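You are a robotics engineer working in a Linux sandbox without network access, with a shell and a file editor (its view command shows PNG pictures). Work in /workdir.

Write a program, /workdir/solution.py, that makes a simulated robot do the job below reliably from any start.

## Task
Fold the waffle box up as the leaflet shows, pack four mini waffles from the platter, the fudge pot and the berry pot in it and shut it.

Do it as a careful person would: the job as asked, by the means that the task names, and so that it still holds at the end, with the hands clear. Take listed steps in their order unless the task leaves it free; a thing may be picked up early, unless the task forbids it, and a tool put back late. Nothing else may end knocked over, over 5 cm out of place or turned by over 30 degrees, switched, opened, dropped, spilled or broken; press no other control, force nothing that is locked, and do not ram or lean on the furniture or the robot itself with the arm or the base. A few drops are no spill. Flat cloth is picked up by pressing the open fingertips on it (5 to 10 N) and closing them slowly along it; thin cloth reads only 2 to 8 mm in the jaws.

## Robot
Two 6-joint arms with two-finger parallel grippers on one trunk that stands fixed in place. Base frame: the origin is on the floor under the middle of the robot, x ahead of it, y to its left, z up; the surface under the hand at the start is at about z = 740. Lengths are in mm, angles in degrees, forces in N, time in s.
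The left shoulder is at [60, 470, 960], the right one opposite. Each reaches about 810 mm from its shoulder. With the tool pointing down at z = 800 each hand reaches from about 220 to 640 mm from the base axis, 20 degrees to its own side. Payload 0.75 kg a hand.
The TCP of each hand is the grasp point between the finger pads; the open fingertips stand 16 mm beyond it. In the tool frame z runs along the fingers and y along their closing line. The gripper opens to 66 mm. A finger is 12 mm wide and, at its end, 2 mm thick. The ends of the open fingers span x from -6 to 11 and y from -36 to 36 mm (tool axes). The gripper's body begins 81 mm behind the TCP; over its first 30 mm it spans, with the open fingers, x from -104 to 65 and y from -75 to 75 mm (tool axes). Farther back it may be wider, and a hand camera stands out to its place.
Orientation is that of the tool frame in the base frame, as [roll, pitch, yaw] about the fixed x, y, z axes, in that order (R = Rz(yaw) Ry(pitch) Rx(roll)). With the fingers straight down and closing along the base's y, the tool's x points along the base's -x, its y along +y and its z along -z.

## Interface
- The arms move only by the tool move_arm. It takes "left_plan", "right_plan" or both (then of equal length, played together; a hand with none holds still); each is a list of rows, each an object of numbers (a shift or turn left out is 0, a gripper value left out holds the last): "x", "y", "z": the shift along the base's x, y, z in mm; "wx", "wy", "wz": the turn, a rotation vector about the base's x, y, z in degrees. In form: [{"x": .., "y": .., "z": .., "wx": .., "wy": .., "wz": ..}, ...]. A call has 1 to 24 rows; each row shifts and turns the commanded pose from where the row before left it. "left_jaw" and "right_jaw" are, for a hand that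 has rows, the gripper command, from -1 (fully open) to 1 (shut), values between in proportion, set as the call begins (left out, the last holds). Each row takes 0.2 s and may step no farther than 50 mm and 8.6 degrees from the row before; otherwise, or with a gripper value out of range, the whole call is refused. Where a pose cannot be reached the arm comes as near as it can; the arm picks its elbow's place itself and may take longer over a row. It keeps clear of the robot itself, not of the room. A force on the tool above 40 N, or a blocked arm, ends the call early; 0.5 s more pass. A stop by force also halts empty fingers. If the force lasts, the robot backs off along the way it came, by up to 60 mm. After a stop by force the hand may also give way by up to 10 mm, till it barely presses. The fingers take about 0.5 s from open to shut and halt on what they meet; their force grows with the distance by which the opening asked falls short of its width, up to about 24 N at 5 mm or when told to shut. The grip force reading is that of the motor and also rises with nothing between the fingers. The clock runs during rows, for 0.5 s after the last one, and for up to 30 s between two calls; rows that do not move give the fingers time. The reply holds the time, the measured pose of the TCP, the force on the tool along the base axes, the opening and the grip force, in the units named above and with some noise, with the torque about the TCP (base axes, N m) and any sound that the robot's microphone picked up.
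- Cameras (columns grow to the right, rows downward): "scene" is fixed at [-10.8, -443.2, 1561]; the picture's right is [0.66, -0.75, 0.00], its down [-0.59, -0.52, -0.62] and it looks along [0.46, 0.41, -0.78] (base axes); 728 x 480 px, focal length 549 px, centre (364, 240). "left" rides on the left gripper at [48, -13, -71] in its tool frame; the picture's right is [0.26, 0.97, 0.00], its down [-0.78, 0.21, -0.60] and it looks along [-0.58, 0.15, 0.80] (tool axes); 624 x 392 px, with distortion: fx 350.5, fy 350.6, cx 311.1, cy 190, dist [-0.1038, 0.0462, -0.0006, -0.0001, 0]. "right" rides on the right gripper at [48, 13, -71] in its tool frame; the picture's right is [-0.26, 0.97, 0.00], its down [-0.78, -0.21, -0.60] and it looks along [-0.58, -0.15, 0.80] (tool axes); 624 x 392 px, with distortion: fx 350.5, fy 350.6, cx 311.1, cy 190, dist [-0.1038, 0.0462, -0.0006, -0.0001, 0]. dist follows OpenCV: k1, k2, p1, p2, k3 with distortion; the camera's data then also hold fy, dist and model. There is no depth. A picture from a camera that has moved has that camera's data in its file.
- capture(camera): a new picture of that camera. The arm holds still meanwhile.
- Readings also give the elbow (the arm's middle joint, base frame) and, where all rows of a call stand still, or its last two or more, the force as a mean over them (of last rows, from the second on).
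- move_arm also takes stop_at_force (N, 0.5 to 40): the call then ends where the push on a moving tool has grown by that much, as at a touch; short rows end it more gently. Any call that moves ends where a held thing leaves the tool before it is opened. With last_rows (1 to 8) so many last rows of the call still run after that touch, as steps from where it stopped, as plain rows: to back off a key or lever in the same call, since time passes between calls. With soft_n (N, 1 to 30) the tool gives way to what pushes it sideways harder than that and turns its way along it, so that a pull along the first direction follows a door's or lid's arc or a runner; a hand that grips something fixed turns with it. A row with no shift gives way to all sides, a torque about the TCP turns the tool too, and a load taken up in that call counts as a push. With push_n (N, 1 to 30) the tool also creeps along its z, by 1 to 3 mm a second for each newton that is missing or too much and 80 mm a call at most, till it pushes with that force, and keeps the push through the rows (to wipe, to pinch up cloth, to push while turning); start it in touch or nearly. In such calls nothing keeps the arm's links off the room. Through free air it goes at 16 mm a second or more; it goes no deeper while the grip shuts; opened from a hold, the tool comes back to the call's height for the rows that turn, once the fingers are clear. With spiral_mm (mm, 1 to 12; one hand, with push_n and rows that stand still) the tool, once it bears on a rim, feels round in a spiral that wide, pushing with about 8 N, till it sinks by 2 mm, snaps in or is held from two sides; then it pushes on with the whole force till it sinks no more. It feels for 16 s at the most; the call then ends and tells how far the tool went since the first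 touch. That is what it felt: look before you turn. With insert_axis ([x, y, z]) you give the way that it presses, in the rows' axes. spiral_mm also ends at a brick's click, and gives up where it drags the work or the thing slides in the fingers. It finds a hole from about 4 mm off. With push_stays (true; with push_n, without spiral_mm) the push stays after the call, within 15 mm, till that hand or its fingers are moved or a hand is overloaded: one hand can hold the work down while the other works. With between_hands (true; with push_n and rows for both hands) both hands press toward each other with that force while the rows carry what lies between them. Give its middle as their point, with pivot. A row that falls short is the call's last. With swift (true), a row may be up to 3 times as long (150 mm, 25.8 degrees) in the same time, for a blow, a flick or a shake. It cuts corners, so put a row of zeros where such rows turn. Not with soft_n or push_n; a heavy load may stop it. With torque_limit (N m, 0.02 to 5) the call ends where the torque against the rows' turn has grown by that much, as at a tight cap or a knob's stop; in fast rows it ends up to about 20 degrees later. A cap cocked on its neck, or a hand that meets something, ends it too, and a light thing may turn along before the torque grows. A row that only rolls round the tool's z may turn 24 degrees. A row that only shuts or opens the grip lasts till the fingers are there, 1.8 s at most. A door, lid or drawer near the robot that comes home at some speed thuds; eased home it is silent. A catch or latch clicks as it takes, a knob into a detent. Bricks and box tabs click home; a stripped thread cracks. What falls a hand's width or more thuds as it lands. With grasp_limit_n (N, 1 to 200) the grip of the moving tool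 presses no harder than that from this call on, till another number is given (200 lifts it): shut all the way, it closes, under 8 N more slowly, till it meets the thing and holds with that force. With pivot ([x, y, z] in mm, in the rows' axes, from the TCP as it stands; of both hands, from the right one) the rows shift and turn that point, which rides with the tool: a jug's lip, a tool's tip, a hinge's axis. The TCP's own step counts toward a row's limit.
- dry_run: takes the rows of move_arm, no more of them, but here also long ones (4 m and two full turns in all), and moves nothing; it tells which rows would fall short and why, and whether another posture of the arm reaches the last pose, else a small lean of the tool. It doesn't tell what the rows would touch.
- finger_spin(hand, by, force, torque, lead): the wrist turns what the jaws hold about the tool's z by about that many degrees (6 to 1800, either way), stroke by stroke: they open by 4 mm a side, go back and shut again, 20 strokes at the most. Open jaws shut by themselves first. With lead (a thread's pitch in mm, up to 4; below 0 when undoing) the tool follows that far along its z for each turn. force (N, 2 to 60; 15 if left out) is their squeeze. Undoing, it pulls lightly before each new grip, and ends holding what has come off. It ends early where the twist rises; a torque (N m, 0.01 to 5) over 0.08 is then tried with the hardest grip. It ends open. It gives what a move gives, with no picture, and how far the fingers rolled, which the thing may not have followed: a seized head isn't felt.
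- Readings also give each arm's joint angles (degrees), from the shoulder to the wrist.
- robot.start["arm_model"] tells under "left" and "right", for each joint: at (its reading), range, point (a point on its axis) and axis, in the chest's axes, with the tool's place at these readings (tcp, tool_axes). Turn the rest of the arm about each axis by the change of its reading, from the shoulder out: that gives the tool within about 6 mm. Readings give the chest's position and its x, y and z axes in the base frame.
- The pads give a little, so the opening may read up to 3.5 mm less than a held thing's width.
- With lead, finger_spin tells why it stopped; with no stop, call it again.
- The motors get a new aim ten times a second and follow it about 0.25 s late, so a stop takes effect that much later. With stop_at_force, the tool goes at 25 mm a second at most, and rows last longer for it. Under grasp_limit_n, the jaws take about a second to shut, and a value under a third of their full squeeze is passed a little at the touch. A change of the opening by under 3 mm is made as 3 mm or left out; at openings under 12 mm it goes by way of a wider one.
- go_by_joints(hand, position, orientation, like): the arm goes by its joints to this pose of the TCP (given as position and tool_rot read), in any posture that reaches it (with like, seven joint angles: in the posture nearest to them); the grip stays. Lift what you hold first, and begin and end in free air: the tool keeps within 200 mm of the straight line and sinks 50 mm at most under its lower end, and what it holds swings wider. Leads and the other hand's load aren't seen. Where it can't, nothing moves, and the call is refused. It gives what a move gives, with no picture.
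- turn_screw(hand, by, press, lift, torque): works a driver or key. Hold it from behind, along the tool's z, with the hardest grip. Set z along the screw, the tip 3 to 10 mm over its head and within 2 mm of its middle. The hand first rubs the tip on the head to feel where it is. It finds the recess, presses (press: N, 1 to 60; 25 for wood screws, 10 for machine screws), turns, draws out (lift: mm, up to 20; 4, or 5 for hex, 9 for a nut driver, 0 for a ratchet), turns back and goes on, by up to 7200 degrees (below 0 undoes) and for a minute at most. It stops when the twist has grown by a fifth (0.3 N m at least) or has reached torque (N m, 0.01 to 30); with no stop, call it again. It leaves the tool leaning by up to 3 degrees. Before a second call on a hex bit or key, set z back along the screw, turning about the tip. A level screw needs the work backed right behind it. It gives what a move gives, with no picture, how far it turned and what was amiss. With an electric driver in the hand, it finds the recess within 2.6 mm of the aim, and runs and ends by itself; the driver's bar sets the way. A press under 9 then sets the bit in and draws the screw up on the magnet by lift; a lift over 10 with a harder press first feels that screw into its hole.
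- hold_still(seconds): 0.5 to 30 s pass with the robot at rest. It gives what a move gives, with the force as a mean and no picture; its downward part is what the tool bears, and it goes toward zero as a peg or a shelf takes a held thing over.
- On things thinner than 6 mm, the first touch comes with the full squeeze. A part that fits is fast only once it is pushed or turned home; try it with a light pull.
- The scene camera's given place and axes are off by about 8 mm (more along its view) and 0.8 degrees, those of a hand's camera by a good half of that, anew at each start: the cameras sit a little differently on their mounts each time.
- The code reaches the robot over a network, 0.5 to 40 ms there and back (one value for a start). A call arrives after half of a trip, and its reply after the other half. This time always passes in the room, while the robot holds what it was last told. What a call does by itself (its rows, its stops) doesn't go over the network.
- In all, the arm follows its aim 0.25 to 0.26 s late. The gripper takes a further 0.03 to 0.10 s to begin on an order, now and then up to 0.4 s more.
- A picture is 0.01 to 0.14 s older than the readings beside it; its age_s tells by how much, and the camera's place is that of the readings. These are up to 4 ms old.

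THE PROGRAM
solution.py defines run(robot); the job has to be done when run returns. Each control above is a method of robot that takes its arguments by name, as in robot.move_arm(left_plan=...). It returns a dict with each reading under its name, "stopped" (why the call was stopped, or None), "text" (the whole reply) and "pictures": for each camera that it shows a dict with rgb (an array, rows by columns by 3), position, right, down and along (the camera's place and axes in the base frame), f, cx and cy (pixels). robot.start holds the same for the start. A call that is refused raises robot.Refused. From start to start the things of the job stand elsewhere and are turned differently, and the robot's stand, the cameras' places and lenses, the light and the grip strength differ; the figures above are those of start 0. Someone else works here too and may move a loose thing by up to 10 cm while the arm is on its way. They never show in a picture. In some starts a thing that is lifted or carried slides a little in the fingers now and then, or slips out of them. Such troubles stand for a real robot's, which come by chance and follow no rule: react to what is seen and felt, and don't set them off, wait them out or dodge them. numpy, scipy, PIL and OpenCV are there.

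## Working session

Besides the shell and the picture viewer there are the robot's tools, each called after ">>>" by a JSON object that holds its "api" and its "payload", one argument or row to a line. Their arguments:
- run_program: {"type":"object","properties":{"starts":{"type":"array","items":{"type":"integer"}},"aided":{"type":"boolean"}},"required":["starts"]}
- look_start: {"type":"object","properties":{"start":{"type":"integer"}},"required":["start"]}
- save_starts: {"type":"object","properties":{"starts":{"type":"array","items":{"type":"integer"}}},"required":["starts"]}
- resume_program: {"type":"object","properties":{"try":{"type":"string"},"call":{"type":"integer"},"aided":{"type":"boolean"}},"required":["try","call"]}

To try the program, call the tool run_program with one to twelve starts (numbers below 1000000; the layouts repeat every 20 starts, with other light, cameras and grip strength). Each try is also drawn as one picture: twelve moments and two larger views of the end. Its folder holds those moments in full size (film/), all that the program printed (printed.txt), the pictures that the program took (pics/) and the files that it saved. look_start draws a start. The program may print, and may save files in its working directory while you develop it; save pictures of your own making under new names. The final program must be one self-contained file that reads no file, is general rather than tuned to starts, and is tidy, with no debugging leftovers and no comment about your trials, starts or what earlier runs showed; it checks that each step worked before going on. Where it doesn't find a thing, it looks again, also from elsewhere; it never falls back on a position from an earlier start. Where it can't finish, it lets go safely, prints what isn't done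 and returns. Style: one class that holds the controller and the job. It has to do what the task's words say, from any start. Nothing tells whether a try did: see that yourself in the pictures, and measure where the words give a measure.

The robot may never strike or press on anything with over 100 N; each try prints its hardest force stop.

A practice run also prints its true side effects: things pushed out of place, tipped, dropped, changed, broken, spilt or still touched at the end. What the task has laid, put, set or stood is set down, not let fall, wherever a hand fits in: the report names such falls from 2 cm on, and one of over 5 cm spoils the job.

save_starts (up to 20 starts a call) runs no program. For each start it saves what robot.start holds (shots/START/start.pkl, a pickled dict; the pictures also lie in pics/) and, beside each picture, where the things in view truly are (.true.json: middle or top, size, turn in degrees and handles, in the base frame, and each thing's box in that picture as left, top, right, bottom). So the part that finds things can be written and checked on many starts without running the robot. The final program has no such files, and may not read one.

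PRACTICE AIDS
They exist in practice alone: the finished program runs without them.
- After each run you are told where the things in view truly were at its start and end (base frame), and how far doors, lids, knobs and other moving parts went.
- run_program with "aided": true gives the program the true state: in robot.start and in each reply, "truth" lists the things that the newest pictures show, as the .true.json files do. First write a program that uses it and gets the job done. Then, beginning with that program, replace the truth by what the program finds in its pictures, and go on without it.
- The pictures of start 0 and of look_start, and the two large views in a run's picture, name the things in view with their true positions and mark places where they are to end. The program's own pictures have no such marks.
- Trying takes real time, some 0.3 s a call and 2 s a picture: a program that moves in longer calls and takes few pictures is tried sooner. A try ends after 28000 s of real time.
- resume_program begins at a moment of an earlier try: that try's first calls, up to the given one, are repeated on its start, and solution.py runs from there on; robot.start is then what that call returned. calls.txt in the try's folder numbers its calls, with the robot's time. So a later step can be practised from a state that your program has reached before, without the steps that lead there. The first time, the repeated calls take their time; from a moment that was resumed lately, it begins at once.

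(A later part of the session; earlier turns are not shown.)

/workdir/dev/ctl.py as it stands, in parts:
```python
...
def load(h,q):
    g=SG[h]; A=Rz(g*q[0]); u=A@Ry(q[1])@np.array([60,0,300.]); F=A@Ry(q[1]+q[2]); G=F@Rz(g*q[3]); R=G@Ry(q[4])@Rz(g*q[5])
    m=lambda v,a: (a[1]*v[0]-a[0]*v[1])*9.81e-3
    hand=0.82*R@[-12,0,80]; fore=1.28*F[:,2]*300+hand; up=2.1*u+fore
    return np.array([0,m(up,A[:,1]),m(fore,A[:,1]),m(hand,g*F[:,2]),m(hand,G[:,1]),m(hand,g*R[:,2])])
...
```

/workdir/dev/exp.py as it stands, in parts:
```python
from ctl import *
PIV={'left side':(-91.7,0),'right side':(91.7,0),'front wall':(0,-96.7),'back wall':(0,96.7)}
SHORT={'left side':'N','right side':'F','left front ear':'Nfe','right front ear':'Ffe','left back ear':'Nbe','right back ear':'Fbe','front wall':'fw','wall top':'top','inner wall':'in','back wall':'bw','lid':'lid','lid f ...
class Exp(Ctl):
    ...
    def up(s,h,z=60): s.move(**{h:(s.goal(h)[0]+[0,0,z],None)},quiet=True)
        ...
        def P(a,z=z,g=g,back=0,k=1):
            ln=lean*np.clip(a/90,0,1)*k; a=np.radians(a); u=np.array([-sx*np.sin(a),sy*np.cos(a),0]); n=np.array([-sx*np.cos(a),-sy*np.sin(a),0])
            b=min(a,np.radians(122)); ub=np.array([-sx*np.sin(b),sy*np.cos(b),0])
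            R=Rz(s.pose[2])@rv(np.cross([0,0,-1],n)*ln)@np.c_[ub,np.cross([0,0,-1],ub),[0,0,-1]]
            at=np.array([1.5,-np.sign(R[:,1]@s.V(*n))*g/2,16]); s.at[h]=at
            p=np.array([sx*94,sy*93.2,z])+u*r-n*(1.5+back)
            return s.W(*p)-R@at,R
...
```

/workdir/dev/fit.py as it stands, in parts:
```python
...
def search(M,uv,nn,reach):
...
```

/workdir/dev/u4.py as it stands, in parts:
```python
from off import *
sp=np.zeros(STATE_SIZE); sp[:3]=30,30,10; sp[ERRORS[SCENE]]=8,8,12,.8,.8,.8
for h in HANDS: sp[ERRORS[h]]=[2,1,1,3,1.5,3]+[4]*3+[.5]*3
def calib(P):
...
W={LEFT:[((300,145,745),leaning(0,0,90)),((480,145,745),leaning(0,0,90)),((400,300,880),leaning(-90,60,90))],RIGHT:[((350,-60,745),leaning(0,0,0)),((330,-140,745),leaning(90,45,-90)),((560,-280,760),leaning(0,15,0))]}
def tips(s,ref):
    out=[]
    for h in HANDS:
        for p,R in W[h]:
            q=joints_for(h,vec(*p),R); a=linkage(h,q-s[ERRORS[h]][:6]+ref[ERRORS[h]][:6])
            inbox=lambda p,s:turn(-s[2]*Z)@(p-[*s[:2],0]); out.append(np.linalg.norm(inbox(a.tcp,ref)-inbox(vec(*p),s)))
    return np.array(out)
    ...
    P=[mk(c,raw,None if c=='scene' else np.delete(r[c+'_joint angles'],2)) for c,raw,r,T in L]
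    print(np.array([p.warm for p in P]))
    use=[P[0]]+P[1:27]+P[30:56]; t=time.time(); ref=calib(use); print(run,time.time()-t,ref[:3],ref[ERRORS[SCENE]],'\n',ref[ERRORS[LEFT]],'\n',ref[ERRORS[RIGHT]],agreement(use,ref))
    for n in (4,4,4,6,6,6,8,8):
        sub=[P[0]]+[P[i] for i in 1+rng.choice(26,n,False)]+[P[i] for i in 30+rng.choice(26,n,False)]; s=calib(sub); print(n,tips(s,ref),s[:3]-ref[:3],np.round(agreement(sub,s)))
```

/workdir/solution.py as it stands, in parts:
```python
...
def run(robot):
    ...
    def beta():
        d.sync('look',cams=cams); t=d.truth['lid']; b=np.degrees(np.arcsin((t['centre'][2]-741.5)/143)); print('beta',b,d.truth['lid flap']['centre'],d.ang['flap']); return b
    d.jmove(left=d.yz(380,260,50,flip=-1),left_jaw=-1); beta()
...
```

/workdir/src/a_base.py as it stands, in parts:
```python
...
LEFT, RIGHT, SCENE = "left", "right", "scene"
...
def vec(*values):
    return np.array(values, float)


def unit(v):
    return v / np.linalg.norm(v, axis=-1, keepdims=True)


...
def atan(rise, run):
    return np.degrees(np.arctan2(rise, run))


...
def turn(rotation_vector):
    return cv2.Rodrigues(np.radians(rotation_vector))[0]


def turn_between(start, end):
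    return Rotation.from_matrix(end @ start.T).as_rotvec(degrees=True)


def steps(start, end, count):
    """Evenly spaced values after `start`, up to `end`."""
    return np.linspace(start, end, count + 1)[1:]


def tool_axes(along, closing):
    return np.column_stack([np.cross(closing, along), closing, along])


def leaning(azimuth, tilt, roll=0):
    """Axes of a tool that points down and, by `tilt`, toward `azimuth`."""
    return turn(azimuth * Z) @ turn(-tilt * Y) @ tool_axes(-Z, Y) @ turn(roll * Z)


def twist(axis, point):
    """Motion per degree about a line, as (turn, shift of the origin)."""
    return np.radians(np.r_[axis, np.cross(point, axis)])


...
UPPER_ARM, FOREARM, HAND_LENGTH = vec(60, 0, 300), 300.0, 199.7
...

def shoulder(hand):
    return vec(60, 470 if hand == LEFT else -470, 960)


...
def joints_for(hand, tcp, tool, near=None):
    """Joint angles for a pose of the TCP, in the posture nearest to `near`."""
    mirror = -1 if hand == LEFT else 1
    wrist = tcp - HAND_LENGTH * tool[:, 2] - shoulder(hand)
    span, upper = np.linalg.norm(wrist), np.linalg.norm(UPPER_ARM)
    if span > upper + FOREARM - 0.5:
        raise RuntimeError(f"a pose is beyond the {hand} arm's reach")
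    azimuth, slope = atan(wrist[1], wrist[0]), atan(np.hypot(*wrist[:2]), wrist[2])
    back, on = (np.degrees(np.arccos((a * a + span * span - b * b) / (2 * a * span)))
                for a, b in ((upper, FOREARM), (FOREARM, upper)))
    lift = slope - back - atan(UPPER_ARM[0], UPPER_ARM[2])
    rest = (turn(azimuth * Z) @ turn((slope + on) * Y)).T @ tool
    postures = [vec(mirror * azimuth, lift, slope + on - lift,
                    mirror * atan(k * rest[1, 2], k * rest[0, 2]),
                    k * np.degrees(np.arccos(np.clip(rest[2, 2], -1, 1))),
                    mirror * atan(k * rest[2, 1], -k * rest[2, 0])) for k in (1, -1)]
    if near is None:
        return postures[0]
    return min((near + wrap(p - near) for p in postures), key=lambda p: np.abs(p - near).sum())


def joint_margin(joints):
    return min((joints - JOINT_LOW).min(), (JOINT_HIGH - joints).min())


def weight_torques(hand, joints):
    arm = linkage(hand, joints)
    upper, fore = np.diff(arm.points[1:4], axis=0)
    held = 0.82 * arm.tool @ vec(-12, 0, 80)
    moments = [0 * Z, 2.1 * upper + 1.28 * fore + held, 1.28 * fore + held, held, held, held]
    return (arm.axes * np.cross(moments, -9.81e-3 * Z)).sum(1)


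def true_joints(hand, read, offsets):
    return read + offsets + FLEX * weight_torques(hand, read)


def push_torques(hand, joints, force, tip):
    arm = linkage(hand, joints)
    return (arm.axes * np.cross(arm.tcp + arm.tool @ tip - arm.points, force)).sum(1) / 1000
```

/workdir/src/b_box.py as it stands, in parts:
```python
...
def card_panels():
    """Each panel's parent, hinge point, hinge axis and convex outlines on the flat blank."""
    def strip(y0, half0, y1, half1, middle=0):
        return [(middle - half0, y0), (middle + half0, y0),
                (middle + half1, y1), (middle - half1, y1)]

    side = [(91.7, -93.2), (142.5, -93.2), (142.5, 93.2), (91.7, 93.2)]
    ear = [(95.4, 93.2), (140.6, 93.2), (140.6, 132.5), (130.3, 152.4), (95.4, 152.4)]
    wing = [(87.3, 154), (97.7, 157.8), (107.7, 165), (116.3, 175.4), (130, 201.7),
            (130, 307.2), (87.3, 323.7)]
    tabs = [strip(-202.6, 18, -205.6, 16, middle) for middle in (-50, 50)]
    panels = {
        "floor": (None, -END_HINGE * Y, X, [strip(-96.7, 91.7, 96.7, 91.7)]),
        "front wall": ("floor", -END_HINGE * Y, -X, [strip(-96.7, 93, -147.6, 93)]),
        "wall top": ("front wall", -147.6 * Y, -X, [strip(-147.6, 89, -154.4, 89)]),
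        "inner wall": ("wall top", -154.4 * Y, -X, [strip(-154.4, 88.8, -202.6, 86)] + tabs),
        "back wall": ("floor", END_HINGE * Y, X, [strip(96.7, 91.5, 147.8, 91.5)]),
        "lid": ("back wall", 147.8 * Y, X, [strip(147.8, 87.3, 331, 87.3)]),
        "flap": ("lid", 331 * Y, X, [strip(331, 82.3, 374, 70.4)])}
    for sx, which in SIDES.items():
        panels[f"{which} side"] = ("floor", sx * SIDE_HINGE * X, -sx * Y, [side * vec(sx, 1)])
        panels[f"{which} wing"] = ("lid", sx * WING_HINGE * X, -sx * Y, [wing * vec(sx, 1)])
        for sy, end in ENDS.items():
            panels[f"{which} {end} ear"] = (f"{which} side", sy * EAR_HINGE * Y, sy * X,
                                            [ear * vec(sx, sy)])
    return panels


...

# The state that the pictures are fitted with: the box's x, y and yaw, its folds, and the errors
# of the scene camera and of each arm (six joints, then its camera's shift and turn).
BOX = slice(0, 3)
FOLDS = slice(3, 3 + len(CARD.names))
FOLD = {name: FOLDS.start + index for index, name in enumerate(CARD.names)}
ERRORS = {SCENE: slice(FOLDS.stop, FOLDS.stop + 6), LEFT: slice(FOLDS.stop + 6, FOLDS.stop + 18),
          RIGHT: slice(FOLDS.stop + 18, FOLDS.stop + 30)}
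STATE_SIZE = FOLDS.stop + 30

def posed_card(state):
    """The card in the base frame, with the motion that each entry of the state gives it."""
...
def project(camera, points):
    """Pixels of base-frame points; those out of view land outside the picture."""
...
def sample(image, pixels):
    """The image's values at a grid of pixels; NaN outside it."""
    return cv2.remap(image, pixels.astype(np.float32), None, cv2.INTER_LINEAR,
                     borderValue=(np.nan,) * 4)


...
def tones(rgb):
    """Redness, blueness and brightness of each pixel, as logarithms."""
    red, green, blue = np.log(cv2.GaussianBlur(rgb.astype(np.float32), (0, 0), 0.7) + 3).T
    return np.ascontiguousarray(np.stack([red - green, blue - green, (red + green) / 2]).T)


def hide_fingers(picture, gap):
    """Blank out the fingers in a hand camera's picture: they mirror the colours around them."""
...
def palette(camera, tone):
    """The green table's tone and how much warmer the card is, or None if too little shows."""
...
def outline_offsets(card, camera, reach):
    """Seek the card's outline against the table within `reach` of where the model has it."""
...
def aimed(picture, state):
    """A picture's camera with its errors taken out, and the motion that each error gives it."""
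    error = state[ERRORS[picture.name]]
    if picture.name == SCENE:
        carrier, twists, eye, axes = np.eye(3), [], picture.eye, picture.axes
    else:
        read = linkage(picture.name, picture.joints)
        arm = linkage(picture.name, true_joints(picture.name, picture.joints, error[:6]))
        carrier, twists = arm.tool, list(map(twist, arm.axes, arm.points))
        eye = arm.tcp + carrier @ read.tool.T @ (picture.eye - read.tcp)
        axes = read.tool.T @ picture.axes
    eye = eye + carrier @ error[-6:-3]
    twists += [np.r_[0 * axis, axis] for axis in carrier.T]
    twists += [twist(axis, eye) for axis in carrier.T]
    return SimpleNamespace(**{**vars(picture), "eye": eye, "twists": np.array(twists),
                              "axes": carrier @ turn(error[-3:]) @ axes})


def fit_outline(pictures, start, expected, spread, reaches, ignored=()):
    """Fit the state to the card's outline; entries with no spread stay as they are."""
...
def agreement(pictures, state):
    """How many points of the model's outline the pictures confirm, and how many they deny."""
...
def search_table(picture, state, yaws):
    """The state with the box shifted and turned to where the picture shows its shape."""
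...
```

```bash
cd /workdir; python3 - <<'E'
s=open('src/a_base.py').read()
old=s[s.index('def shoulder('):s.index('    span, upper =')]
new='''def footing(hand, error):
    """The shoulder's place and the axes that the arm stands on, given its shift and tilt."""
    root = vec(60, 470 if hand == LEFT else -470, 960) + error[:3]
    return root, turn(vec(*error[3:5], 0))


def linkage(hand, joints, error=np.zeros(5)):
    """Joint axes, a point on each, and the tool's place and axes, in the base frame."""
    mirror = -1 if hand == LEFT else 1
    root, stand = footing(hand, error)
    base = stand @ turn(mirror * joints[0] * Z)
    fore = base @ turn((joints[1] + joints[2]) * Y)
    rolled = fore @ turn(mirror * joints[3] * Z)
    tool = rolled @ turn(joints[4] * Y) @ turn(mirror * joints[5] * Z)
    elbow = root + base @ turn(joints[1] * Y) @ UPPER_ARM
    wrist = elbow + FOREARM * fore[:, 2]
    return SimpleNamespace(
        axes=np.array([mirror * base[:, 2], base[:, 1], base[:, 1], mirror * fore[:, 2],
                       rolled[:, 1], mirror * tool[:, 2]]),
        points=np.array([root, root, elbow, wrist, wrist, wrist]),
        tcp=wrist + HAND_LENGTH * tool[:, 2], tool=tool)


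def joints_for(hand, tcp, tool, near=None, error=np.zeros(5)):
    """Joint angles for a pose of the TCP, in the posture nearest to `near`."""
    mirror = -1 if hand == LEFT else 1
    root, stand = footing(hand, error)
    wrist, tool = stand.T @ (tcp - HAND_LENGTH * tool[:, 2] - root), stand.T @ tool
'''
s=s.replace(old,new)
s=s.replace(s[s.index('def true_joints('):s.index('def push_torques(')],'')
s=s.replace(s[s.index('FLEX = '):s.index('PLAY = ')],'')
open('src/a_base.py','w').write(s)
s=open('src/b_box.py').read()
s=s.replace('''# of the scene camera and of each arm (six joints, then its camera's shift and turn).''','''# of the scene camera (shift, turn) and of each arm (its footing's shift and tilt, its six
# joints, its camera's shift and turn).''')
s=s.replace('FOLDS.stop + 18),\n          RIGHT: slice(FOLDS.stop + 18, FOLDS.stop + 30)}\nSTATE_SIZE = FOLDS.stop + 30','FOLDS.stop + 23),\n          RIGHT: slice(FOLDS.stop + 23, FOLDS.stop + 40)}\nSTATE_SIZE = FOLDS.stop + 40')
s=s.replace('''        arm = linkage(picture.name, true_joints(picture.name, picture.joints, error[:6]))
        carrier, twists = arm.tool, list(map(twist, arm.axes, arm.points))
''','''        arm = linkage(picture.name, picture.joints + error[5:11], error)
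        carrier, twists = arm.tool, [np.r_[0 * axis, axis] for axis in (X, Y, Z)]
        twists += [twist(axis, arm.points[0]) for axis in (X, Y)]
        twists += map(twist, arm.axes, arm.points)
''')
open('src/b_box.py','w').write(s)
s=open('dev/u4.py').read()
s=s.replace("[2,1,1,3,1.5,3]+[4]*3+[.5]*3","[SH]*3+[.6]*2+[1,.6,.6,3,.7,2.5]+[4]*3+[.5]*3").replace("sp=np.zeros(STATE_SIZE); sp[:3]=30","import os; SH=float(os.environ.get('SH',2))\nsp=np.zeros(STATE_SIZE); sp[:3]=30")
s=s.replace("q=joints_for(h,vec(*p),R); a=linkage(h,q-s[ERRORS[h]][:6]+ref[ERRORS[h]][:6])","e,f=s[ERRORS[h]],ref[ERRORS[h]]; q=joints_for(h,vec(*p),R,None,e); a=linkage(h,q-e[5:11]+f[5:11],f)")
s=s.replace("    print(np.array([p.warm for p in P]))\n","").replace("for n in (4,4,4,6,6,6,8,8)","for n in (6,6,6,8,8,8,12,12)")
open('dev/u4.py','w').write(s)
E
cd dev; SH=2 python3 u4.py;  SH=0 python3 u4.py
```

```text
006_start0 3.40915584564209 [479.19  55.35   0.89] [ 7.91  5.49 -5.52  0.19  0.16 -0.48] 
 [-0.14  1.92 -0.25 -0.18 -0.86 -1.22  0.73  0.23  3.85 -0.59 -0.99  0.25  0.1  -4.27 -0.05  0.12  0.05] 
 [-0.4  -2.27  0.91  0.23  0.48 -0.77 -0.38 -0.03  2.26 -0.59  0.11  2.1   1.48 -5.91  0.15 -0.25 -0.02] (np.float64(6632.4279529132145), np.float64(140.78602354339262))
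6 [0.92 1.01 0.75 0.85 1.42 1.57] [-0.07  0.58  0.11] [1753.   38.]
6 [0.49 0.57 0.87 0.29 0.24 0.44] [0.04 0.07 0.01] [1756.   25.]
6 [0.56 0.38 0.22 0.29 0.77 0.84] [0.47 0.23 0.02] [1740.   30.]
8 [0.41 0.28 0.26 0.34 0.73 0.48] [-0.07  0.47  0.08] [2168.   42.]
8 [0.71 0.96 1.29 0.74 0.75 0.7 ] [-0.4   0.56  0.07] [2140.   45.]
8 [0.9  1.12 0.93 0.29 0.3  0.51] [0.22 0.27 0.01] [2217.   50.]
12 [0.66 0.49 0.44 0.16 0.18 0.25] [-0.17  0.25 -0.02] [3303.   53.]
12 [0.5  0.49 0.4  0.11 0.18 0.26] [ 0.29 -0.14 -0.03] [3340.   64.]
006_start3 2.9723658561706543 [472.46  55.65 -14.17] [ 0.25  0.68 -3.26  0.27  0.34 -0.37] 
 [-0.25  1.37 -0.55 -0.03 -0.3  -0.35  0.2   0.17  0.74 -0.13 -2.97 -3.08  4.36 -1.31 -0.27 -0.11  0.1 ] 
 [ 0.24 -1.42  0.31  0.27 -0.33 -0.81  0.43 -0.14  2.89  0.19 -2.03 -1.64  1.73  0.51  0.27 -0.32 -0.07] (np.float64(6648.052443058197), np.float64(143.97377847090246))
6 [1.1  0.91 0.68 0.83 1.12 0.84] [ 0.07 -0.07 -0.02] [1579.   34.]
6 [0.1  0.12 0.09 0.27 0.26 0.39] [-0.08  0.11  0.  ] [1773.   37.]
6 [0.58 0.26 0.12 0.24 0.31 0.34] [-0.35 -0.15  0.01] [1692.   33.]
8 [0.23 0.23 0.2  0.66 0.96 0.63] [ 0.06 -0.61 -0.01] [2338.   53.]
8 [0.63 0.54 0.62 0.94 1.12 1.14] [-0.67 -0.7  -0.06] [2290.   52.]
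8 [0.26 0.26 0.3  0.32 0.31 0.62] [-0.2   0.31  0.05] [2440.   51.]
12 [0.23 0.25 0.16 0.24 0.32 0.41] [-0.1  -0.25  0.01] [3091.   64.]
12 [0.34 0.21 0.3  0.62 0.64 0.54] [-0.15  0.27 -0.02] [3221.   60.]
006_start0 3.351609230041504 [480.56  55.67   0.95] [ 9.73  5.27 -5.5   0.19  0.16 -0.43] 
 [ 0.    0.    0.   -0.06 -0.82 -1.44  0.57  0.31  3.87 -0.58 -1.12  0.32  0.56 -4.01 -0.02  0.1   0.05] 
 [ 0.    0.    0.    0.28  0.56 -0.96 -0.45 -0.02  2.23 -0.5  -0.19  2.48  1.39 -6.54  0.2  -0.26  0.08] (np.float64(6582.467377800767), np.float64(155.7663110996158))
6 [0.92 0.75 0.17 0.27 1.02 1.13] [-0.82  0.39  0.12] [1752.   38.]
6 [0.5  0.69 0.48 0.55 0.52 0.94] [-0.28  0.56  0.  ] [1761.   24.]
6 [0.65 0.5  0.65 0.7  1.4  1.04] [-0.07 -0.13  0.06] [1734.   29.]
8 [0.31 0.36 0.35 0.4  0.5  0.88] [-0.08  0.73  0.14] [2159.   46.]
8 [0.26 0.48 0.58 0.56 0.34 0.61] [-1.12 -0.02  0.06] [2132.   46.]
8 [0.58 0.9  0.77 0.77 0.69 0.92] [ 0.33  0.02 -0.08] [2211.   50.]
12 [0.48 0.73 0.76 0.38 0.46 0.43] [-0.67  0.72  0.  ] [3288.   61.]
12 [0.37 0.51 0.68 0.4  0.5  0.65] [ 0.51  0.04 -0.1 ] [3317.   68.]
006_start3 4.25989556312561 [473.07  55.36 -14.17] [ 0.52  0.56 -3.29  0.26  0.32 -0.37] 
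 [ 0.    0.    0.    0.05 -0.25 -0.43  0.09  0.24  0.75 -0.15 -3.07 -2.97  4.62 -0.99 -0.26 -0.14  0.07] 
 [ 0.    0.    0.    0.23 -0.19 -0.98  0.22 -0.05  2.86  0.24 -2.16 -1.4   1.52  0.39  0.3  -0.33 -0.09] (np.float64(6621.475226643419), np.float64(147.76238667828974))
6 [0.92 0.54 0.37 1.26 1.48 1.15] [ 0.01 -0.01 -0.06] [1582.   32.]
6 [0.21 0.2  0.16 0.25 0.48 0.62] [-0.26 -0.   -0.04] [1775.   36.]
6 [0.12 0.34 0.51 0.52 0.49 0.68] [-0.63 -0.56 -0.04] [1688.   34.]
8 [0.49 0.32 0.41 0.48 0.4  0.46] [-0.4  -0.76 -0.03] [2338.   54.]
8 [0.33 0.16 0.32 0.46 0.43 0.74] [-0.32 -0.68 -0.08] [2280.   55.]
8 [0.49 0.34 0.26 0.16 0.12 0.21] [0.18 0.13 0.01] [2444.   55.]
12 [0.42 0.35 0.38 0.47 0.46 0.63] [-0.38 -0.2   0.02] [3078.   64.]
12 [0.17 0.23 0.21 0.16 0.29 0.47] [-0.02 -0.03 -0.01] [3208.   70.]
```

```bash
cd /workdir/dev; cat > u9.py <<'E'
from u4 import *
LAY=[]
for i in range(20):
    T={}
    for c in ('scene','left','right'):
        for t in json.load(open(f'/workdir/shots/{i}/pics/000_{c}.true.json'))['things']: T[(t['name'],*t.get('centre',[]))]=t
    LAY.append(list(T.values()))
BOXES=[[(*t['centre'][:2],t['yaw']) for t in L if t['name']=='waffle box'][0] for L in LAY]
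HULL=np.array([(0,35,16),(0,-35,16),(20,75,-70),(20,-75,-70),(-20,75,-70),(-20,-75,-70),(-104,22,-88),(-104,-22,-88),(-104,0,-130),(65,0,-60)],float)
def mount(h):
    g=-1 if h==LEFT else 1; return vec(48,12.7*g,-71),np.array([[-.256*g,.9667,0],[-.7757,-.2054*g,-.5967],[-.5768,-.1529*g,.8025]]).T
def view(h,box,v):
    ty,az,tilt,roll,back=v; R=leaning(az,tilt,roll); tgt=vec(box[0],box[1],TABLE)+turn(box[2]*Z)@vec(0,ty,0)
    return tgt-back*R@mount(h)[1][:,2]-R@mount(h)[0],R
def okq(h,q):
    a=linkage(h,q); P=a.tcp+HULL@a.tool.T; return P[:,2].min()>830 and P[:,0].max()<630 and a.tcp[0]>275
def feas(h,v,boxes=BOXES):
    Q=[]
    for b in boxes:
        try: q=joints_for(h,*view(h,b,v))
        except RuntimeError: return None
        if joint_margin(q)<5 or q[4]<20 or not okq(h,q): return None
        Q.append(q)
    return Q
def info(h,box,v):
    s=np.zeros(STATE_SIZE); s[:3]=box; tcp,R=view(h,box,v); m=mount(h)
    p=SimpleNamespace(name=h,eye=tcp+R@m[0],axes=R@m[1],focal=vec(350.5,350.5),centre=vec(311,190),distortion=vec(-.1,.046,0,0,0),joints=joints_for(h,tcp,R),tone=np.zeros((392,624,3),np.float32))
    hide_fingers(p,66); cam=aimed(p,s); card=posed_card(s); e=outline_offsets(card,cam,3)
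    if e is None: return np.zeros((STATE_SIZE,)*2)
    u=~np.isnan(sample(p.tone,project(cam,e.points)[None])[0,:,0])&(e.points[:,0]>280); row=np.zeros((u.sum(),STATE_SIZE)); row[:,:3]=e.lever[u]@card.twists[:3].T; row[:,ERRORS[h]]=-e.lever[u]@cam.twists.T
    row/=e.noise[u,None]; Nn=row[:,ERRORS[h]][:,-6:]*[.2,.2,.2,.04,.04,.04]
    return row.T@row-row.T@Nn@np.linalg.solve(np.eye(6)+Nn.T@Nn,Nn.T@row)
if __name__=='__main__':
    print(np.array(BOXES).T)
    rng=np.random.default_rng(0); test=[BOXES[i] for i in (0,3,9,10)]; C={}
    ext=[BOXES[i] for i in {*np.argmax(BOXES,0),*np.argmin(BOXES,0)}]
    for h in HANDS:
        g=-1 if h==LEFT else 1; C[h]=[]
        while len(C[h])<260:
            v=(int(rng.choice([-120,-60,0,60] if h==RIGHT else [-60,0,60,120,180,240])),int(g*55+rng.integers(-9,10)*15),int(rng.integers(0,10)*5),int(rng.integers(-11,12)*15),int(rng.choice([200,240,280,320])))
            if (leaning(*v[1:4])@mount(h)[1])[2,2]>-.55 or feas(h,v,ext) is None or feas(h,v) is None: continue
            C[h].append((v,[info(h,b,v) for b in test]))
    G=[]
    for b in test:
        rows=[]
        for h in HANDS:
            for p,R in W[h]:
                a=linkage(h,joints_for(h,vec(*p),R)); tw=[np.r_[0*k,k] for k in (X,Y,Z)]+[twist(k,a.points[0]) for k in (X,Y)]+list(map(twist,a.axes,a.points))
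                r=np.zeros((3,STATE_SIZE)); r[:,ERRORS[h].start:ERRORS[h].start+11]=np.array([np.cross(t[:3],p)+t[3:] for t in tw]).T
                r[:,:3]=-np.array([X,Y,np.radians(np.cross(Z,vec(*p)-[b[0],b[1],0]))]).T; r[2]*=2; rows.append(r)
        G.append(np.vstack(rows))
    f=sp>0; cost=lambda H:np.mean([np.trace(g[:,f]@np.linalg.solve(h[f][:,f]+np.diag(sp[f]**-2.),g[:,f].T))/6 for g,h in zip(G,H)])**.5
    S={h:[] for h in HANDS}; tot=lambda:[sum((c[1][k] for h in HANDS for c in S[h]),np.zeros((STATE_SIZE,)*2)) for k in range(4)]
    for rnd in range(7+14):
        for h in HANDS:
            if rnd>=7: S[h].pop(0)
            H=tot(); S[h].append(min(C[h],key=lambda c:cost([a+b for a,b in zip(H,c[1])])))
        print('%.2f'%cost(tot()),end=' ')
    for h in HANDS:
        print('\n',h)
        for v,_ in sorted(S[h],key=lambda c:feas(h,c[0])[3][5]): print(v,feas(h,v)[3].round())
E
time python3 u9.py
cat > u10.py <<'E'
from u9 import *
for i,L in enumerate(LAY):
    pl=[t for t in L if t['name']=='platter'][0]; Rp=turn(pl['yaw']*Z); cs=[vec(*pl['centre'])+Rp@[a*80,b*130,0] for a in (-1,1) for b in (-1,1)]
    wf=[vec(*t['centre']) for t in L if 'mini' in t['name']]; po=[vec(*t['centre']) for t in L if 'pot' in t['name']]
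    print(i,'corners',sorted([tuple(int(v) for v in c[:2]) for c in cs],key=lambda c:-c[1])[:2],'waf',[tuple(int(v) for v in c[:2]) for c in sorted(wf,key=lambda c:-c[1])[:2]],'pots',[tuple(int(v) for v in c[:2]) for c in po],[ (t['name'],t['centre']) for t in L if 'box' not in t['name'] and t['name'] not in('platter','mini waffle','fudge pot','berry pot')])
E
python3 u10.py
```

```text
[[478. 486. 441. 473. 448. 456. 442. 439. 460. 380. 459. 412. 449. 448. 436. 442. 414. 410. 483. 451.]
 [ 57.  53. 104.  55.  82.  29.  42.  25.  90.  55.   1.  48.  68.  97. 101.  75.  75.  70.  41.  22.]
 [  1.  -7.  -8. -14.  -8.  -1. -23.  20.  -9. -30.   1.  -7. -27.  -8.  -7.   2. -21.   1.  -2.  -5.]]
10.01 4.54 1.82 1.22 1.03 0.89 0.77 0.76 0.75 0.74 0.74 0.74 0.72 0.72 0.72 0.72 0.72 0.72 0.72 0.72 0.72 
 left
(120, 5, 45, -105, 320) [  62.   34.   78.  -50.   59. -164.]
(240, 50, 45, -150, 240) [  40.   38.   78.  -48.   72. -101.]
(240, -85, 15, -15, 280) [ -0.  18. 107.  18.  55. -81.]
(0, -10, 25, 90, 320) [ 45.   8. 117. -24.  36. -37.]
(0, -160, 30, -120, 280) [ 32.  51.  43.  24. 105.  -6.]
(240, 80, 10, 30, 280) [40. 42. 62. -9. 81. 92.]
(60, -70, 40, 150, 280) [ 21.  31.  82.  42.  46. 137.]

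 right
(-120, 100, 20, -30, 320) [  19.   34.   80.   22.   65. -120.]
(-120, -20, 40, 165, 280) [  61.   38.   66.  -41.   73. -103.]
(0, 40, 30, -90, 320) [ 40.  23.  98.  -0.  29. -90.]
(-120, 145, 35, 60, 320) [ 17.  44.  66.  27.  94. -72.]
(-120, -65, 30, -165, 240) [ 57.  49.  52. -25.  96. -42.]
(60, 10, 40, -105, 320) [ 63.  29.  93. -49.  43. -20.]
(60, 100, 40, 105, 320) [47. 34. 74. 40. 52. 33.]
0 corners [(598, -185), (345, -244)] waf [(482, -252), (398, -272)] pots [(566, -233), (585, -315)] []
1 corners [(594, -197), (342, -260)] waf [(479, -266), (395, -287)] pots [(562, -245), (582, -327)] []
2 corners [(336, -205), (596, -214)] waf [(381, -245), (466, -248)] pots [(552, -251), (550, -335)] []
3 corners [(359, -177), (616, -213)] waf [(399, -221), (484, -234)] pots [(569, -246), (557, -329)] []
4 corners [(359, -179), (618, -202)] waf [(401, -221), (487, -230)] pots [(573, -238), (565, -321)] []
5 corners [(545, -198), (295, -269)] waf [(433, -270), (350, -294)] pots [(516, -247), (539, -327)] []
6 corners [(576, -208), (318, -236)] waf [(452, -260), (366, -270)] pots [(537, -251), (547, -334)] []
7 corners [(550, -208), (293, -244)] waf [(428, -264), (343, -276)] pots [(513, -252), (525, -335)] []
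8 corners [(336, -196), (596, -201)] waf [(381, -235), (467, -237)] pots [(553, -238), (551, -322)] []
9 corners [(554, -203), (296, -231)] waf [(431, -255), (345, -264)] pots [(516, -246), (525, -330)] []
10 corners [(310, -213), (568, -245)] waf [(351, -257), (436, -268)] pots [(521, -279), (511, -362)] []
11 corners [(325, -188), (582, -224)] waf [(364, -233), (449, -245)] pots [(535, -256), (523, -339)] []
12 corners [(309, -190), (567, -218)] waf [(350, -233), (435, -242)] pots [(521, -252), (512, -335)] []
13 corners [(347, -173), (594, -254)] waf [(378, -224), (460, -250)] pots [(542, -277), (516, -357)] []
14 corners [(621, -187), (367, -241)] waf [(503, -252), (419, -270)] pots [(587, -234), (605, -316)] []
15 corners [(357, -203), (616, -226)] waf [(399, -245), (485, -253)] pots [(571, -261), (563, -345)] []
16 corners [(405, -185), (661, -226)] waf [(443, -230), (528, -243)] pots [(613, -256), (601, -339)] []
17 corners [(347, -179), (595, -255)] waf [(379, -229), (461, -254)] pots [(543, -280), (518, -360)] []
18 corners [(578, -199), (321, -235)] waf [(455, -256), (370, -268)] pots [(541, -243), (553, -326)] []
real	0m24.771s
user	0m24.706s
sys	0m0.152s
Traceback (most recent call last):
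  File "/workdir/dev/u10.py", line 3, in <module>
    pl=[t for t in L if t['name']=='platter'][0]; Rp=turn(pl['yaw']*Z); cs=[vec(*pl['centre'])+Rp@[a*80,b*130,0] for a in (-1,1) for b in (-1,1)]
       ~~~~~~~~~~~~~~~~~~~~~~~~~~~~~~~~~~~~~~^^^
IndexError: list index out of range
```

```bash
cd /workdir; cat > src/d_poses.py <<'E'
# ---------------------------------------------------------------------------------- poses

OPEN, SHUT = 66, 0
FULL_GRIP = 200
TIP = vec(1.5, 0, 16)             # the point between the ends of the fingers
BASE = vec(0, 0, 0)               # the base frame, raised to the table top, as x, y, yaw

# Where the box is put for each part of the work, so that the arms reach it: x, y, yaw.
FOR_SIDES, FOR_FRONT, FOR_BACK = vec(385, 75, 0), vec(358, 50, -8), vec(385, 50, -15)
FOR_FLAP, FOR_PACKING = vec(355, 55, 5), vec(365, -30, 5)

# Views that calibrate a hand: y of the point looked at, azimuth, tilt, roll and distance.
VIEWS = {
    LEFT: [(120, 5, 45, -105, 320), (240, 50, 45, -150, 240), (240, -85, 15, -15, 280),
           (0, -10, 25, 90, 320), (0, -160, 30, -120, 280), (60, -70, 40, 150, 280),
           (240, 80, 10, 30, 280)],
    RIGHT: [(-120, 100, 20, -30, 320), (-120, 145, 35, 60, 320), (0, 40, 30, -90, 320),
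            (-120, -20, 40, 165, 280), (-120, -65, 30, -165, 240), (60, 10, 40, -105, 320),
            (60, 100, 40, 105, 320)]}


def placed(pose, frame):
    """A pose given in a frame on the table, in the base frame."""
    place, axes, tip = pose
    heading = turn(frame[2] * Z)
    return vec(frame[0], frame[1], TABLE) + heading @ place, heading @ axes, tip


def backed(pose, distance):
    place, axes, tip = pose
    return place - distance * axes[:, 2], axes, tip


def view_pose(hand, target, axes, distance):
    """The pose from which the hand's camera has `target` in the middle of its picture."""
    mirror = -1 if hand == LEFT else 1
    return target, axes, vec(48, 13 * mirror, -71) + distance * vec(-0.58, -0.15 * mirror, 0.8)


def pinch_pose(hinge, out, inside, height, tilt, gap):
    """The jaws astride a panel that lies toward `out`, the inner fingertip `inside` its hinge."""
    axes = turn(tilt * np.cross(out, Z)) @ tool_axes(-Z, np.abs(out))
    return hinge - inside * out + height * Z, axes, TIP - out.sum() * gap / 2 * Y


def wall_pose(hinge, out, angle, radius):
    """The jaws on both faces of a wall that stands at `angle`, `radius` from its hinge."""
    axis = np.cross(out, Z)
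    return (hinge + HALF_CARD * Z + radius * turn(angle * axis) @ out,
            turn((angle - 90) * axis) @ tool_axes(-Z, np.abs(out)), TIP)


def ear_pose(sx, sy, angle, height):
    """The jaws, from above, on both faces of an ear that is folded by `angle`."""
    along = vec(-sx * sin(angle), sy * cos(angle), 0)
    facing = sx if sy > 0 else 1
    return (vec(sx * SIDE_HINGE, sy * EAR_HINGE, height) + 40 * along,
            tool_axes(-Z, np.cross(-Z, facing * along)), TIP)


def heading(angle):
    """A direction in the box's middle plane: 0 points toward the lid's end, 90 up."""
    return vec(0, cos(angle), sin(angle))


def profile_pose(place, slope, finger=0, lean=0):
    """The jaws in the box's middle plane, coming from `heading(slope)`.

    `finger` moves the point that is put at `place` along the closing line, toward the finger
    that is nearer the lid when the hand points down."""
    closing = heading(slope - 90)
    return place, turn(-lean * closing) @ tool_axes(-heading(slope), closing), TIP + finger * Y


def tray_pose(height, tilt=0):
    """The jaws on the finished front wall, the tray tipped forward by `tilt`."""
    return profile_pose(-98.2 * Y + turn(tilt * X) @ vec(0, 4.9, height), 90 + tilt)


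def back_hinge(tilt=0):
    return -98.2 * Y + turn(tilt * X) @ vec(0, 194.9, HALF_CARD)


def flap_pose(rise, fold, tilt=0, slope=None):
    """The jaws on the flap, folded by `fold`, when back wall and lid rise at `rise`."""
    place = back_hinge(tilt) + (WALL + LID) * heading(rise) + 22 * heading(rise + fold)
    return profile_pose(place, rise + fold if slope is None else slope, lean=15)


def wing_pose(sx, rise, fold):
    """The jaws on a wing, folded by `fold`, coming from the flap's end of the lid."""
    along = heading(rise)
    out = sx * cos(fold) * X + sin(fold) * heading(rise + 90)
    place = back_hinge() + sx * WING_HINGE * X + 198 * along + 30 * out
    return place, tool_axes(-cos(25) * along - sin(25) * out, np.cross(out, along)), TIP


def on_front_flap(wall, top, distance):
    """A point on the outer face of the inner wall, `distance` from the front wall's top."""
    return (vec(0, -END_HINGE, HALF_CARD) + WALL * heading(180 - wall)
            + distance * heading(180 - wall - top) + HALF_CARD * heading(270 - wall - top))


E
cat > src/e_ctl.py <<'E'
class WaffleBoxJob:
    """Drives the arms, follows the box by eye, and does the job step by step.

    Whatever goes wrong in a step is raised as RuntimeError; `attempt` then frees the hands,
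    looks again and repeats the step from the state that the box is in.
    """

    def __init__(self, robot):
        self.robot, self.reply = robot, robot.start
        self.state = np.zeros(STATE_SIZE)
        self.folds = dict.fromkeys(CARD.names, 0.0)
        self.palettes, self.arms, self.sounds = {}, {}, []
        self.tray_frame = None

    # --------------------------------------------------------------------------- readings

    @property
    def box(self):
        return self.state[BOX].copy()

    def error(self, hand):
        return self.state[ERRORS[hand]]

    def gap(self, hand):
        return self.reply[f"{hand}_finger_gap"]

    def read_joints(self, hand):
        return np.delete(self.reply[f"{hand}_joint angles"], 2)

    def read_pose(self, hand):
        tool = Rotation.from_euler("xyz", self.reply[f"{hand}_tool_rot"], degrees=True)
        return vec(*self.reply[f"{hand}_position"]), tool.as_matrix()

    def true_joints(self, hand):
        """The joints' true angles; the tool's pose is read more finely than they are."""
        coarse = self.read_joints(hand)
        fine = joints_for(hand, *self.read_pose(hand), coarse)
        return (fine if np.abs(fine - coarse).max() < 0.3 else coarse) + self.error(hand)[5:11]

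    def aim(self, hand, tip=TIP):
        """The pose that the hand is aiming at, in the base frame."""
        arm = linkage(hand, self.arms[hand].aim, self.error(hand))
        return arm.tcp + arm.tool @ tip, arm.tool, tip

    def lag(self, hand):
        """From the fingertips to where they are meant to be, in the base frame."""
        arm = linkage(hand, self.true_joints(hand), self.error(hand))
        return self.aim(hand)[0] - arm.tcp - arm.tool @ TIP

    # ------------------------------------------------------------------------ arm control

    def order_for(self, hand):
        """The pose to command so that the soft, sticky joints come to rest at the aim."""
        arm = self.arms[hand]
        weight = weight_torques(hand, arm.aim)
        ordered = linkage(hand, arm.strained - self.error(hand)[5:11] - SAG * weight + arm.bias
                          + arm.sense * (PLAY + PLAY_PER_LOAD * np.abs(weight)))
        return ordered.tcp, ordered.tool

    def restate(self, hand):
        """Give the present order as a pose: rows only tell changes, and a stop resets them."""
        arm = self.arms[hand]
        tcp, tool = arm.order
        try:
            self.reply = self.robot.go_by_joints(
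                hand=hand, position=tcp.tolist(), like=np.insert(arm.aim, 2, 0).tolist(),
                orientation=Rotation.from_matrix(tool).as_euler("xyz", degrees=True).tolist())
        except self.robot.Refused:
            arm.order = self.read_pose(hand)

    def take_over(self, hand, joints):
        """Begin to control the arm afresh, at these joint angles."""
        self.arms[hand] = SimpleNamespace(aim=joints, strained=joints, sense=np.zeros(6),
                                          bias=np.zeros(6), push=np.zeros(3), tip=TIP)
        self.arms[hand].order = self.order_for(hand)
        self.restate(hand)

    def orders_along(self, hand, path, push):
        """The poses to command along a path of joint angles while the push changes to `push`."""
        arm = self.arms[hand]
        orders = [arm.order]
        for joints, force in zip(path, steps(arm.push, push, len(path))):
            strained = joints + GIVE * push_torques(hand, joints, force, arm.tip)
            change = strained - arm.strained
            arm.sense = np.where(np.abs(change) > 0.01, np.sign(change), arm.sense)
            arm.bias = arm.bias * np.exp(-np.abs(change) / 3)
            arm.aim, arm.strained, arm.push = joints, strained, force
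            (tcp, tool), (last_tcp, last_tool) = self.order_for(hand), arm.order
            shift, spin = tcp - last_tcp, turn_between(last_tool, tool)
            part = 1 / max(1, np.linalg.norm(shift) / 49, np.linalg.norm(spin) / 8.5)
            arm.order = last_tcp + part * shift, turn(part * spin) @ last_tool
            orders.append(arm.order)
        return orders

    def play(self, paths, gaps=None, pushes=None, grip=None):
        """Run equally long joint paths; `pushes` are forces that the hands are to end with."""
        for hand, path in paths.items():
            if min(map(joint_margin, path)) < 1:
                raise RuntimeError(f"a pose is beyond the {hand} arm's joints")
        options = {f"{hand}_jaw": float(np.clip(1 - gap / 33, -1, 1))
                   for hand, gap in (gaps or {}).items() if gap is not None}
        if grip:
            options["grasp_limit_n"] = grip
        orders = {hand: self.orders_along(hand, path, (pushes or {}).get(hand, self.arms[hand].push))
                  for hand, path in paths.items()}
        done, count = 0, max(map(len, paths.values()))
        while done < count:
            for hand, poses in orders.items():
                part = poses[done:done + 25]
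                options[f"{hand}_plan"] = [
                    dict(zip(("x", "y", "z", "wx", "wy", "wz"),
                             np.r_[b[0] - a[0], turn_between(a[1], b[1])].tolist()))
                    for a, b in zip(part, part[1:])]
            self.reply = self.robot.move_arm(**options)
            self.sounds += re.findall(r"\w+", self.reply.get("heard") or "")
            stop = self.reply["stopped"] or ""
            if "left the tool" in stop:
                row = re.search(r"row (\d+)", stop)
                done = min(count, done + (int(row.group(1)) if row else 24))
                for hand in orders:
                    self.arms[hand].order = orders[hand][done]
                for hand in HANDS:
                    self.restate(hand)
                for hand in orders:
                    self.arms[hand].order = orders[hand][-1]
            elif stop or "out of reach" in self.reply["text"]:
                for hand, joints in [(hand, self.true_joints(hand)) for hand in HANDS]:
                    self.take_over(hand, joints)
                raise RuntimeError(stop or "a move fell short")
            else:
                done += 24

    def follow(self, ways, speed=25, spin=6, rows=1, **options):
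        """Move the hands together, in straight lines, through poses in the base frame."""
        paths = {hand: [self.arms[hand].aim] for hand in ways}
        last = {hand: self.aim(hand) for hand in ways}
        for poses in zip(*ways.values()):
            legs, count = {}, rows
            for hand, (place, axes, tip) in zip(ways, poses):
                from_place, from_axes, from_tip = last[hand]
                start = from_place + from_axes @ (tip - from_tip)
                legs[hand] = start, place - start, from_axes, turn_between(from_axes, axes), tip
                travel = np.linalg.norm(place - axes @ tip - start + from_axes @ tip)
                count = max(count, travel / speed, np.linalg.norm(legs[hand][3]) / spin)
                last[hand], self.arms[hand].tip = (place, axes, tip), tip
            for hand, (start, shift, from_axes, turning, tip) in legs.items():
                for part in steps(0, 1, int(np.ceil(count))):
                    tool = turn(part * turning) @ from_axes
                    paths[hand].append(joints_for(hand, start + part * shift - tool @ tip, tool,
                                                  paths[hand][-1], self.error(hand)))
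        self.play({hand: path[1:] for hand, path in paths.items()}, **options)

    def move(self, hand, *poses, frame=None, gap=None, push=None, **options):
        """Move one hand through poses in the box's frame; with none, it stays where it is."""
        frame = self.box if frame is None else frame
        way = [placed(pose, frame) for pose in poses] or [self.aim(hand, self.arms[hand].tip)]
        pushes = {} if push is None else {hand: turn(frame[2] * Z) @ push}
        self.follow({hand: way}, gaps={hand: gap}, pushes=pushes, **options)

    def joints_at(self, hand, pose, frame=None):
        place, axes, tip = placed(pose, self.box if frame is None else frame)
        return joints_for(hand, place - axes @ tip, axes, None, self.error(hand))

    def swing(self, hand, pose, frame=None, gap=None):
        """Go to a pose through free air, by the joints."""
        start, end = self.arms[hand].aim, self.joints_at(hand, pose, frame)
        fine = [linkage(hand, joints) for joints in np.linspace(start, end, 13)]
        count = 12 * max(max(np.linalg.norm(b.tcp - a.tcp) / 35,
                             np.linalg.norm(turn_between(a.tool, b.tool)) / 7.5)
                         for a, b in zip(fine, fine[1:]))
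        self.arms[hand].tip = pose[2]
        self.play({hand: [*steps(start, end, int(count) + 1), end]}, {hand: gap}, {hand: 0 * Z})

    def settle(self, hand, tolerance=0.8, rounds=4):
        """Trim away what the friction leaves between the hand and its aim."""
        arm = self.arms[hand]
        for _ in range(rounds):
            if np.linalg.norm(self.lag(hand)) <= tolerance:
                break
            miss = arm.aim - self.true_joints(hand)
            matters, onward = np.abs(miss) * LEVER > 0.3, np.sign(miss) == arm.sense
            arm.bias = np.where(matters, np.where(onward, arm.bias + miss, arm.bias / 2), arm.bias)
            arm.sense = np.where(matters, np.sign(miss), arm.sense)
            self.play({hand: [arm.aim]})

    def shift(self, hand, distance, **options):
        """Move the hand by a distance in the base frame."""
        place, axes, tip = self.aim(hand)
        self.follow({hand: [(place + distance, axes, tip)]}, **options)

    def wait(self, seconds):
        self.reply = self.robot.hold_still(seconds=seconds)

    def park(self, hand):
        self.swing(hand, PARKED[hand], BASE, OPEN)

    # ---------------------------------------------------------------------------- looking

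    def picture(self, name):
        raw = self.robot.capture(camera=name)["pictures"][name]
        axes = Rotation.from_matrix(np.column_stack([raw["right"], raw["down"], raw["along"]]))
        picture = SimpleNamespace(
            name=name, eye=vec(*raw["position"]), axes=axes.as_matrix(), tone=tones(raw["rgb"]),
            focal=vec(raw["f"], raw.get("fy", raw["f"])), centre=vec(raw["cx"], raw["cy"]),
            distortion=raw.get("dist", np.zeros(5)))
        if name != SCENE:
            picture.joints = self.read_joints(name)
            hide_fingers(picture, self.gap(name))
        colours = palette(picture, picture.tone) or self.palettes.get(name)
        if colours is None:
            raise RuntimeError(f"the {name} camera does not see the table")
        table, warmth = self.palettes[name] = colours
        picture.tone = ((picture.tone - table) / vec(warmth, warmth, 1)).astype(np.float32)
        return picture

    def fit_box(self, pictures, start, scans):
        """Fit the box near `start`; `scans` names the folds in doubt and their ranges."""
        spread = np.zeros(STATE_SIZE)
        spread[BOX], spread[FOLDS], spread[FOLD["floor"]] = (20, 20, 6), 1.5, 0
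        state = fit_outline(pictures, start, start, spread, (20, 14, 9, 6, 4), scans)
        expected = start.copy()
        for name, (low, high) in scans.items():
            trials = np.tile(state, (int((high - low) / 3) + 1, 1))
            trials[:, FOLD[name]] = angles = np.linspace(low, high, len(trials))
            scores = [np.subtract(*agreement(pictures, trial)) for trial in trials]
            state = trials[np.argmax(scores - 0.05 * np.abs(angles - self.folds[name]))]
            expected[FOLD[name]], spread[FOLD[name]] = state[FOLD[name]], 6
        state = fit_outline(pictures, state, expected, spread, (5, 4, 3, 2))
        return state, *agreement(pictures, state)

    def look(self, *hands, scans=None):
        """Find the box anew with the scene camera and the cameras of these hands."""
        pictures, scans = [self.picture(name) for name in (SCENE, *hands)], scans or {}
        start = self.state.copy()
        start[FOLDS] = list(self.folds.values())
        fit = self.fit_box(pictures, start, scans)
        if fit[1] < 60 or fit[2] > 0.15 * fit[1]:
            start = search_table(pictures[0], start, start[2] + np.arange(-40, 41, 5))
            fit = max(fit, self.fit_box(pictures, start, scans), key=lambda f: f[1] - f[2])
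        state, confirmed, denied = fit
        if confirmed < 30 or denied > 0.4 * confirmed:
            raise RuntimeError("the box is not seen as it should be")
        self.state = state
        self.folds.update({name: state[FOLD[name]] for name in scans})

    def calibrate(self):
        """Find the flat blank, and from many views of it the errors of arms and cameras."""
        spread = np.zeros(STATE_SIZE)
        spread[BOX], spread[ERRORS[SCENE]] = (30, 30, 10), (8, 8, 12, 0.8, 0.8, 0.8)
        pictures = [self.picture(SCENE)]
        self.state[BOX] = 450, 50, 0
        start = search_table(pictures[0], self.state, np.arange(-90, 91, 5))
        self.state = fit_outline(pictures, start, start, spread, (15, 10, 6, 4))
        for hand in HANDS:
            spread[ERRORS[hand]] = [1.5] * 3 + [0.6] * 2 + [1, 0.6, 0.6, 3, 0.7, 2.5] + [4] * 3 + [0.5] * 3
            for y, azimuth, tilt, roll, distance in VIEWS[hand]:
                pose = view_pose(hand, y * Y, leaning(azimuth - self.box[2], tilt, roll), distance)
                if self.reaches(hand, pose):
                    self.swing(hand, pose, gap=OPEN)
                    pictures.append(self.picture(hand))
            self.park(hand)
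        expected = np.zeros(STATE_SIZE)
        expected[BOX] = self.box
        state = fit_outline(pictures, self.state, expected, spread, (40, 30, 22, 15, 10, 6, 4, 3, 2, 2))
        counts = [agreement([picture], state) for picture in pictures]
        if len(pictures) < 11 or any(denied > 5 + 0.2 * confirmed for confirmed, denied in counts):
            raise RuntimeError("the views of the blank do not agree")
        self.state = state

    def reaches(self, hand, *poses, frame=None, margin=3):
        try:
            return all(joint_margin(self.joints_at(hand, pose, frame)) > margin for pose in poses)
        except RuntimeError:
            return False

    def approach(self, hand, pose, gap, scans=None):
        """Hover at a pose and look; follow the box if it turns out to lie elsewhere."""
        for _ in range(3):
            before = self.box
            self.swing(hand, pose, gap=gap)
            self.look(hand, scans=scans)
            if self.is_at(before, 20, 8):
                return
        raise RuntimeError("the box does not stay in its place")

    def is_at(self, frame, distance, angle):
        off = self.box - frame
        return np.hypot(*off[:2]) <= distance and abs(off[2]) <= angle

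E
cat > src/f_fold.py <<'E'
    # -------------------------------------------------------------------- moving the box

    def drag_blank(self, goal):
        """Slide the open blank over the table under the fingertips of both hands."""
        grips = {LEFT: (vec(-30, 190, 0), -45, 10), RIGHT: (vec(-30, -110, 0), 50, 25)}

        def poses(frame, height):
            return {hand: [placed((place + height * Z, leaning(azimuth - frame[2], tilt),
                                   vec(7, 0, 16)), frame)]
                    for hand, (place, azimuth, tilt) in grips.items()}

        for _ in range(4):
            if self.is_at(goal, 10, 3):
                return
            for hand, (place, azimuth, tilt) in grips.items():
                self.swing(hand, (place + 80 * Z, leaning(azimuth - self.box[2], tilt), TIP), gap=SHUT)
            self.look()
            start, end = self.box, self.box + 1.1 * (goal - self.box)
            self.follow(poses(start, 12))
            self.follow(poses(start, 4), speed=4)
            self.follow(poses(start, 4), pushes=dict.fromkeys(HANDS, -10 * Z), rows=3)
            pulls = {hand: 4.5 * unit(poses(end, 4)[hand][0][0] - poses(start, 4)[hand][0][0]) - 10 * Z
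                     for hand in HANDS}
            self.follow(poses(start, 4), pushes=pulls, rows=2)
            way = [poses(frame, 4) for frame in steps(start, end, 4)]
            self.follow({hand: [step[hand][0] for step in way] for hand in HANDS}, speed=10)
            self.follow(poses(end, 4), pushes=dict.fromkeys(HANDS, 0 * Z), rows=2)
            self.follow(poses(end, 80), gaps=dict.fromkeys(HANDS, OPEN))
            self.state[BOX] = goal
            self.park(RIGHT)
            self.look(LEFT)
        raise RuntimeError("the blank does not come to its place")

    def carry(self, hand, pose, start, goal):
        """Slide the box over the table by a wall that the hand holds."""
        self.follow({hand: [placed(pose, frame) for frame in steps(start, goal, 5)]},
                    speed=12, spin=3, pushes={hand: 0 * Z})
        self.state[BOX] += goal - start

    def clamp(self, hand, thickness=2):
        """Shut the jaws on card and make sure that it is between them."""
        self.move(hand, gap=SHUT, grip=FULL_GRIP, rows=5)
        self.check_hold(hand, thickness)

    def check_hold(self, hand, thickness=2):
        if not 0.5 * thickness < self.gap(hand) < thickness + 3:
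            raise RuntimeError(f"the {hand} hand does not hold the card")

    def hold_floor(self):
        """Press the box's floor onto the table with the left hand's open fingers."""
        def pose(height):
            return vec(0, 58, height), leaning(-90, 37, 180), vec(-6, 0, 16)

        self.approach(LEFT, pose(68), OPEN)
        self.move(LEFT, pose(11))
        self.move(LEFT, pose(3), speed=4)
        self.move(LEFT, push=-20 * Z, rows=4)

    def lift_off(self, hand, height=70):
        self.move(hand, push=0 * Z, rows=2)
        self.shift(hand, height * Z)

    def hold_tray(self):
        """Take the finished front wall in the right hand."""
        self.approach(RIGHT, tray_pose(95), 40)
        self.tray_frame = self.box
        self.move(RIGHT, tray_pose(25))
        self.settle(RIGHT)
        self.clamp(RIGHT, 8.4)

    def move_tray(self, goal):
        """Slide the held tray to a place and press it onto the table there."""
        for _ in range(2):
            if not self.is_at(goal, 8, 4):
                self.move(RIGHT, push=0 * Z, rows=2)
                start, self.tray_frame = self.tray_frame, self.tray_frame + goal - self.box
                self.carry(RIGHT, tray_pose(25.5), start, self.tray_frame)
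                self.look(LEFT, scans=self.lid_scans())
        self.move(RIGHT, tray_pose(25), frame=self.tray_frame, push=-11 * Z, rows=4)

    def lid_scans(self):
        return {"back wall": (0, 70)} if self.folds["back wall"] > 0 else {}

    def release_tray(self):
        self.move(RIGHT, push=0 * Z, rows=2)
        self.move(RIGHT, gap=32, rows=3)
        self.move(RIGHT, tray_pose(100), frame=self.tray_frame)
        self.tray_frame = None

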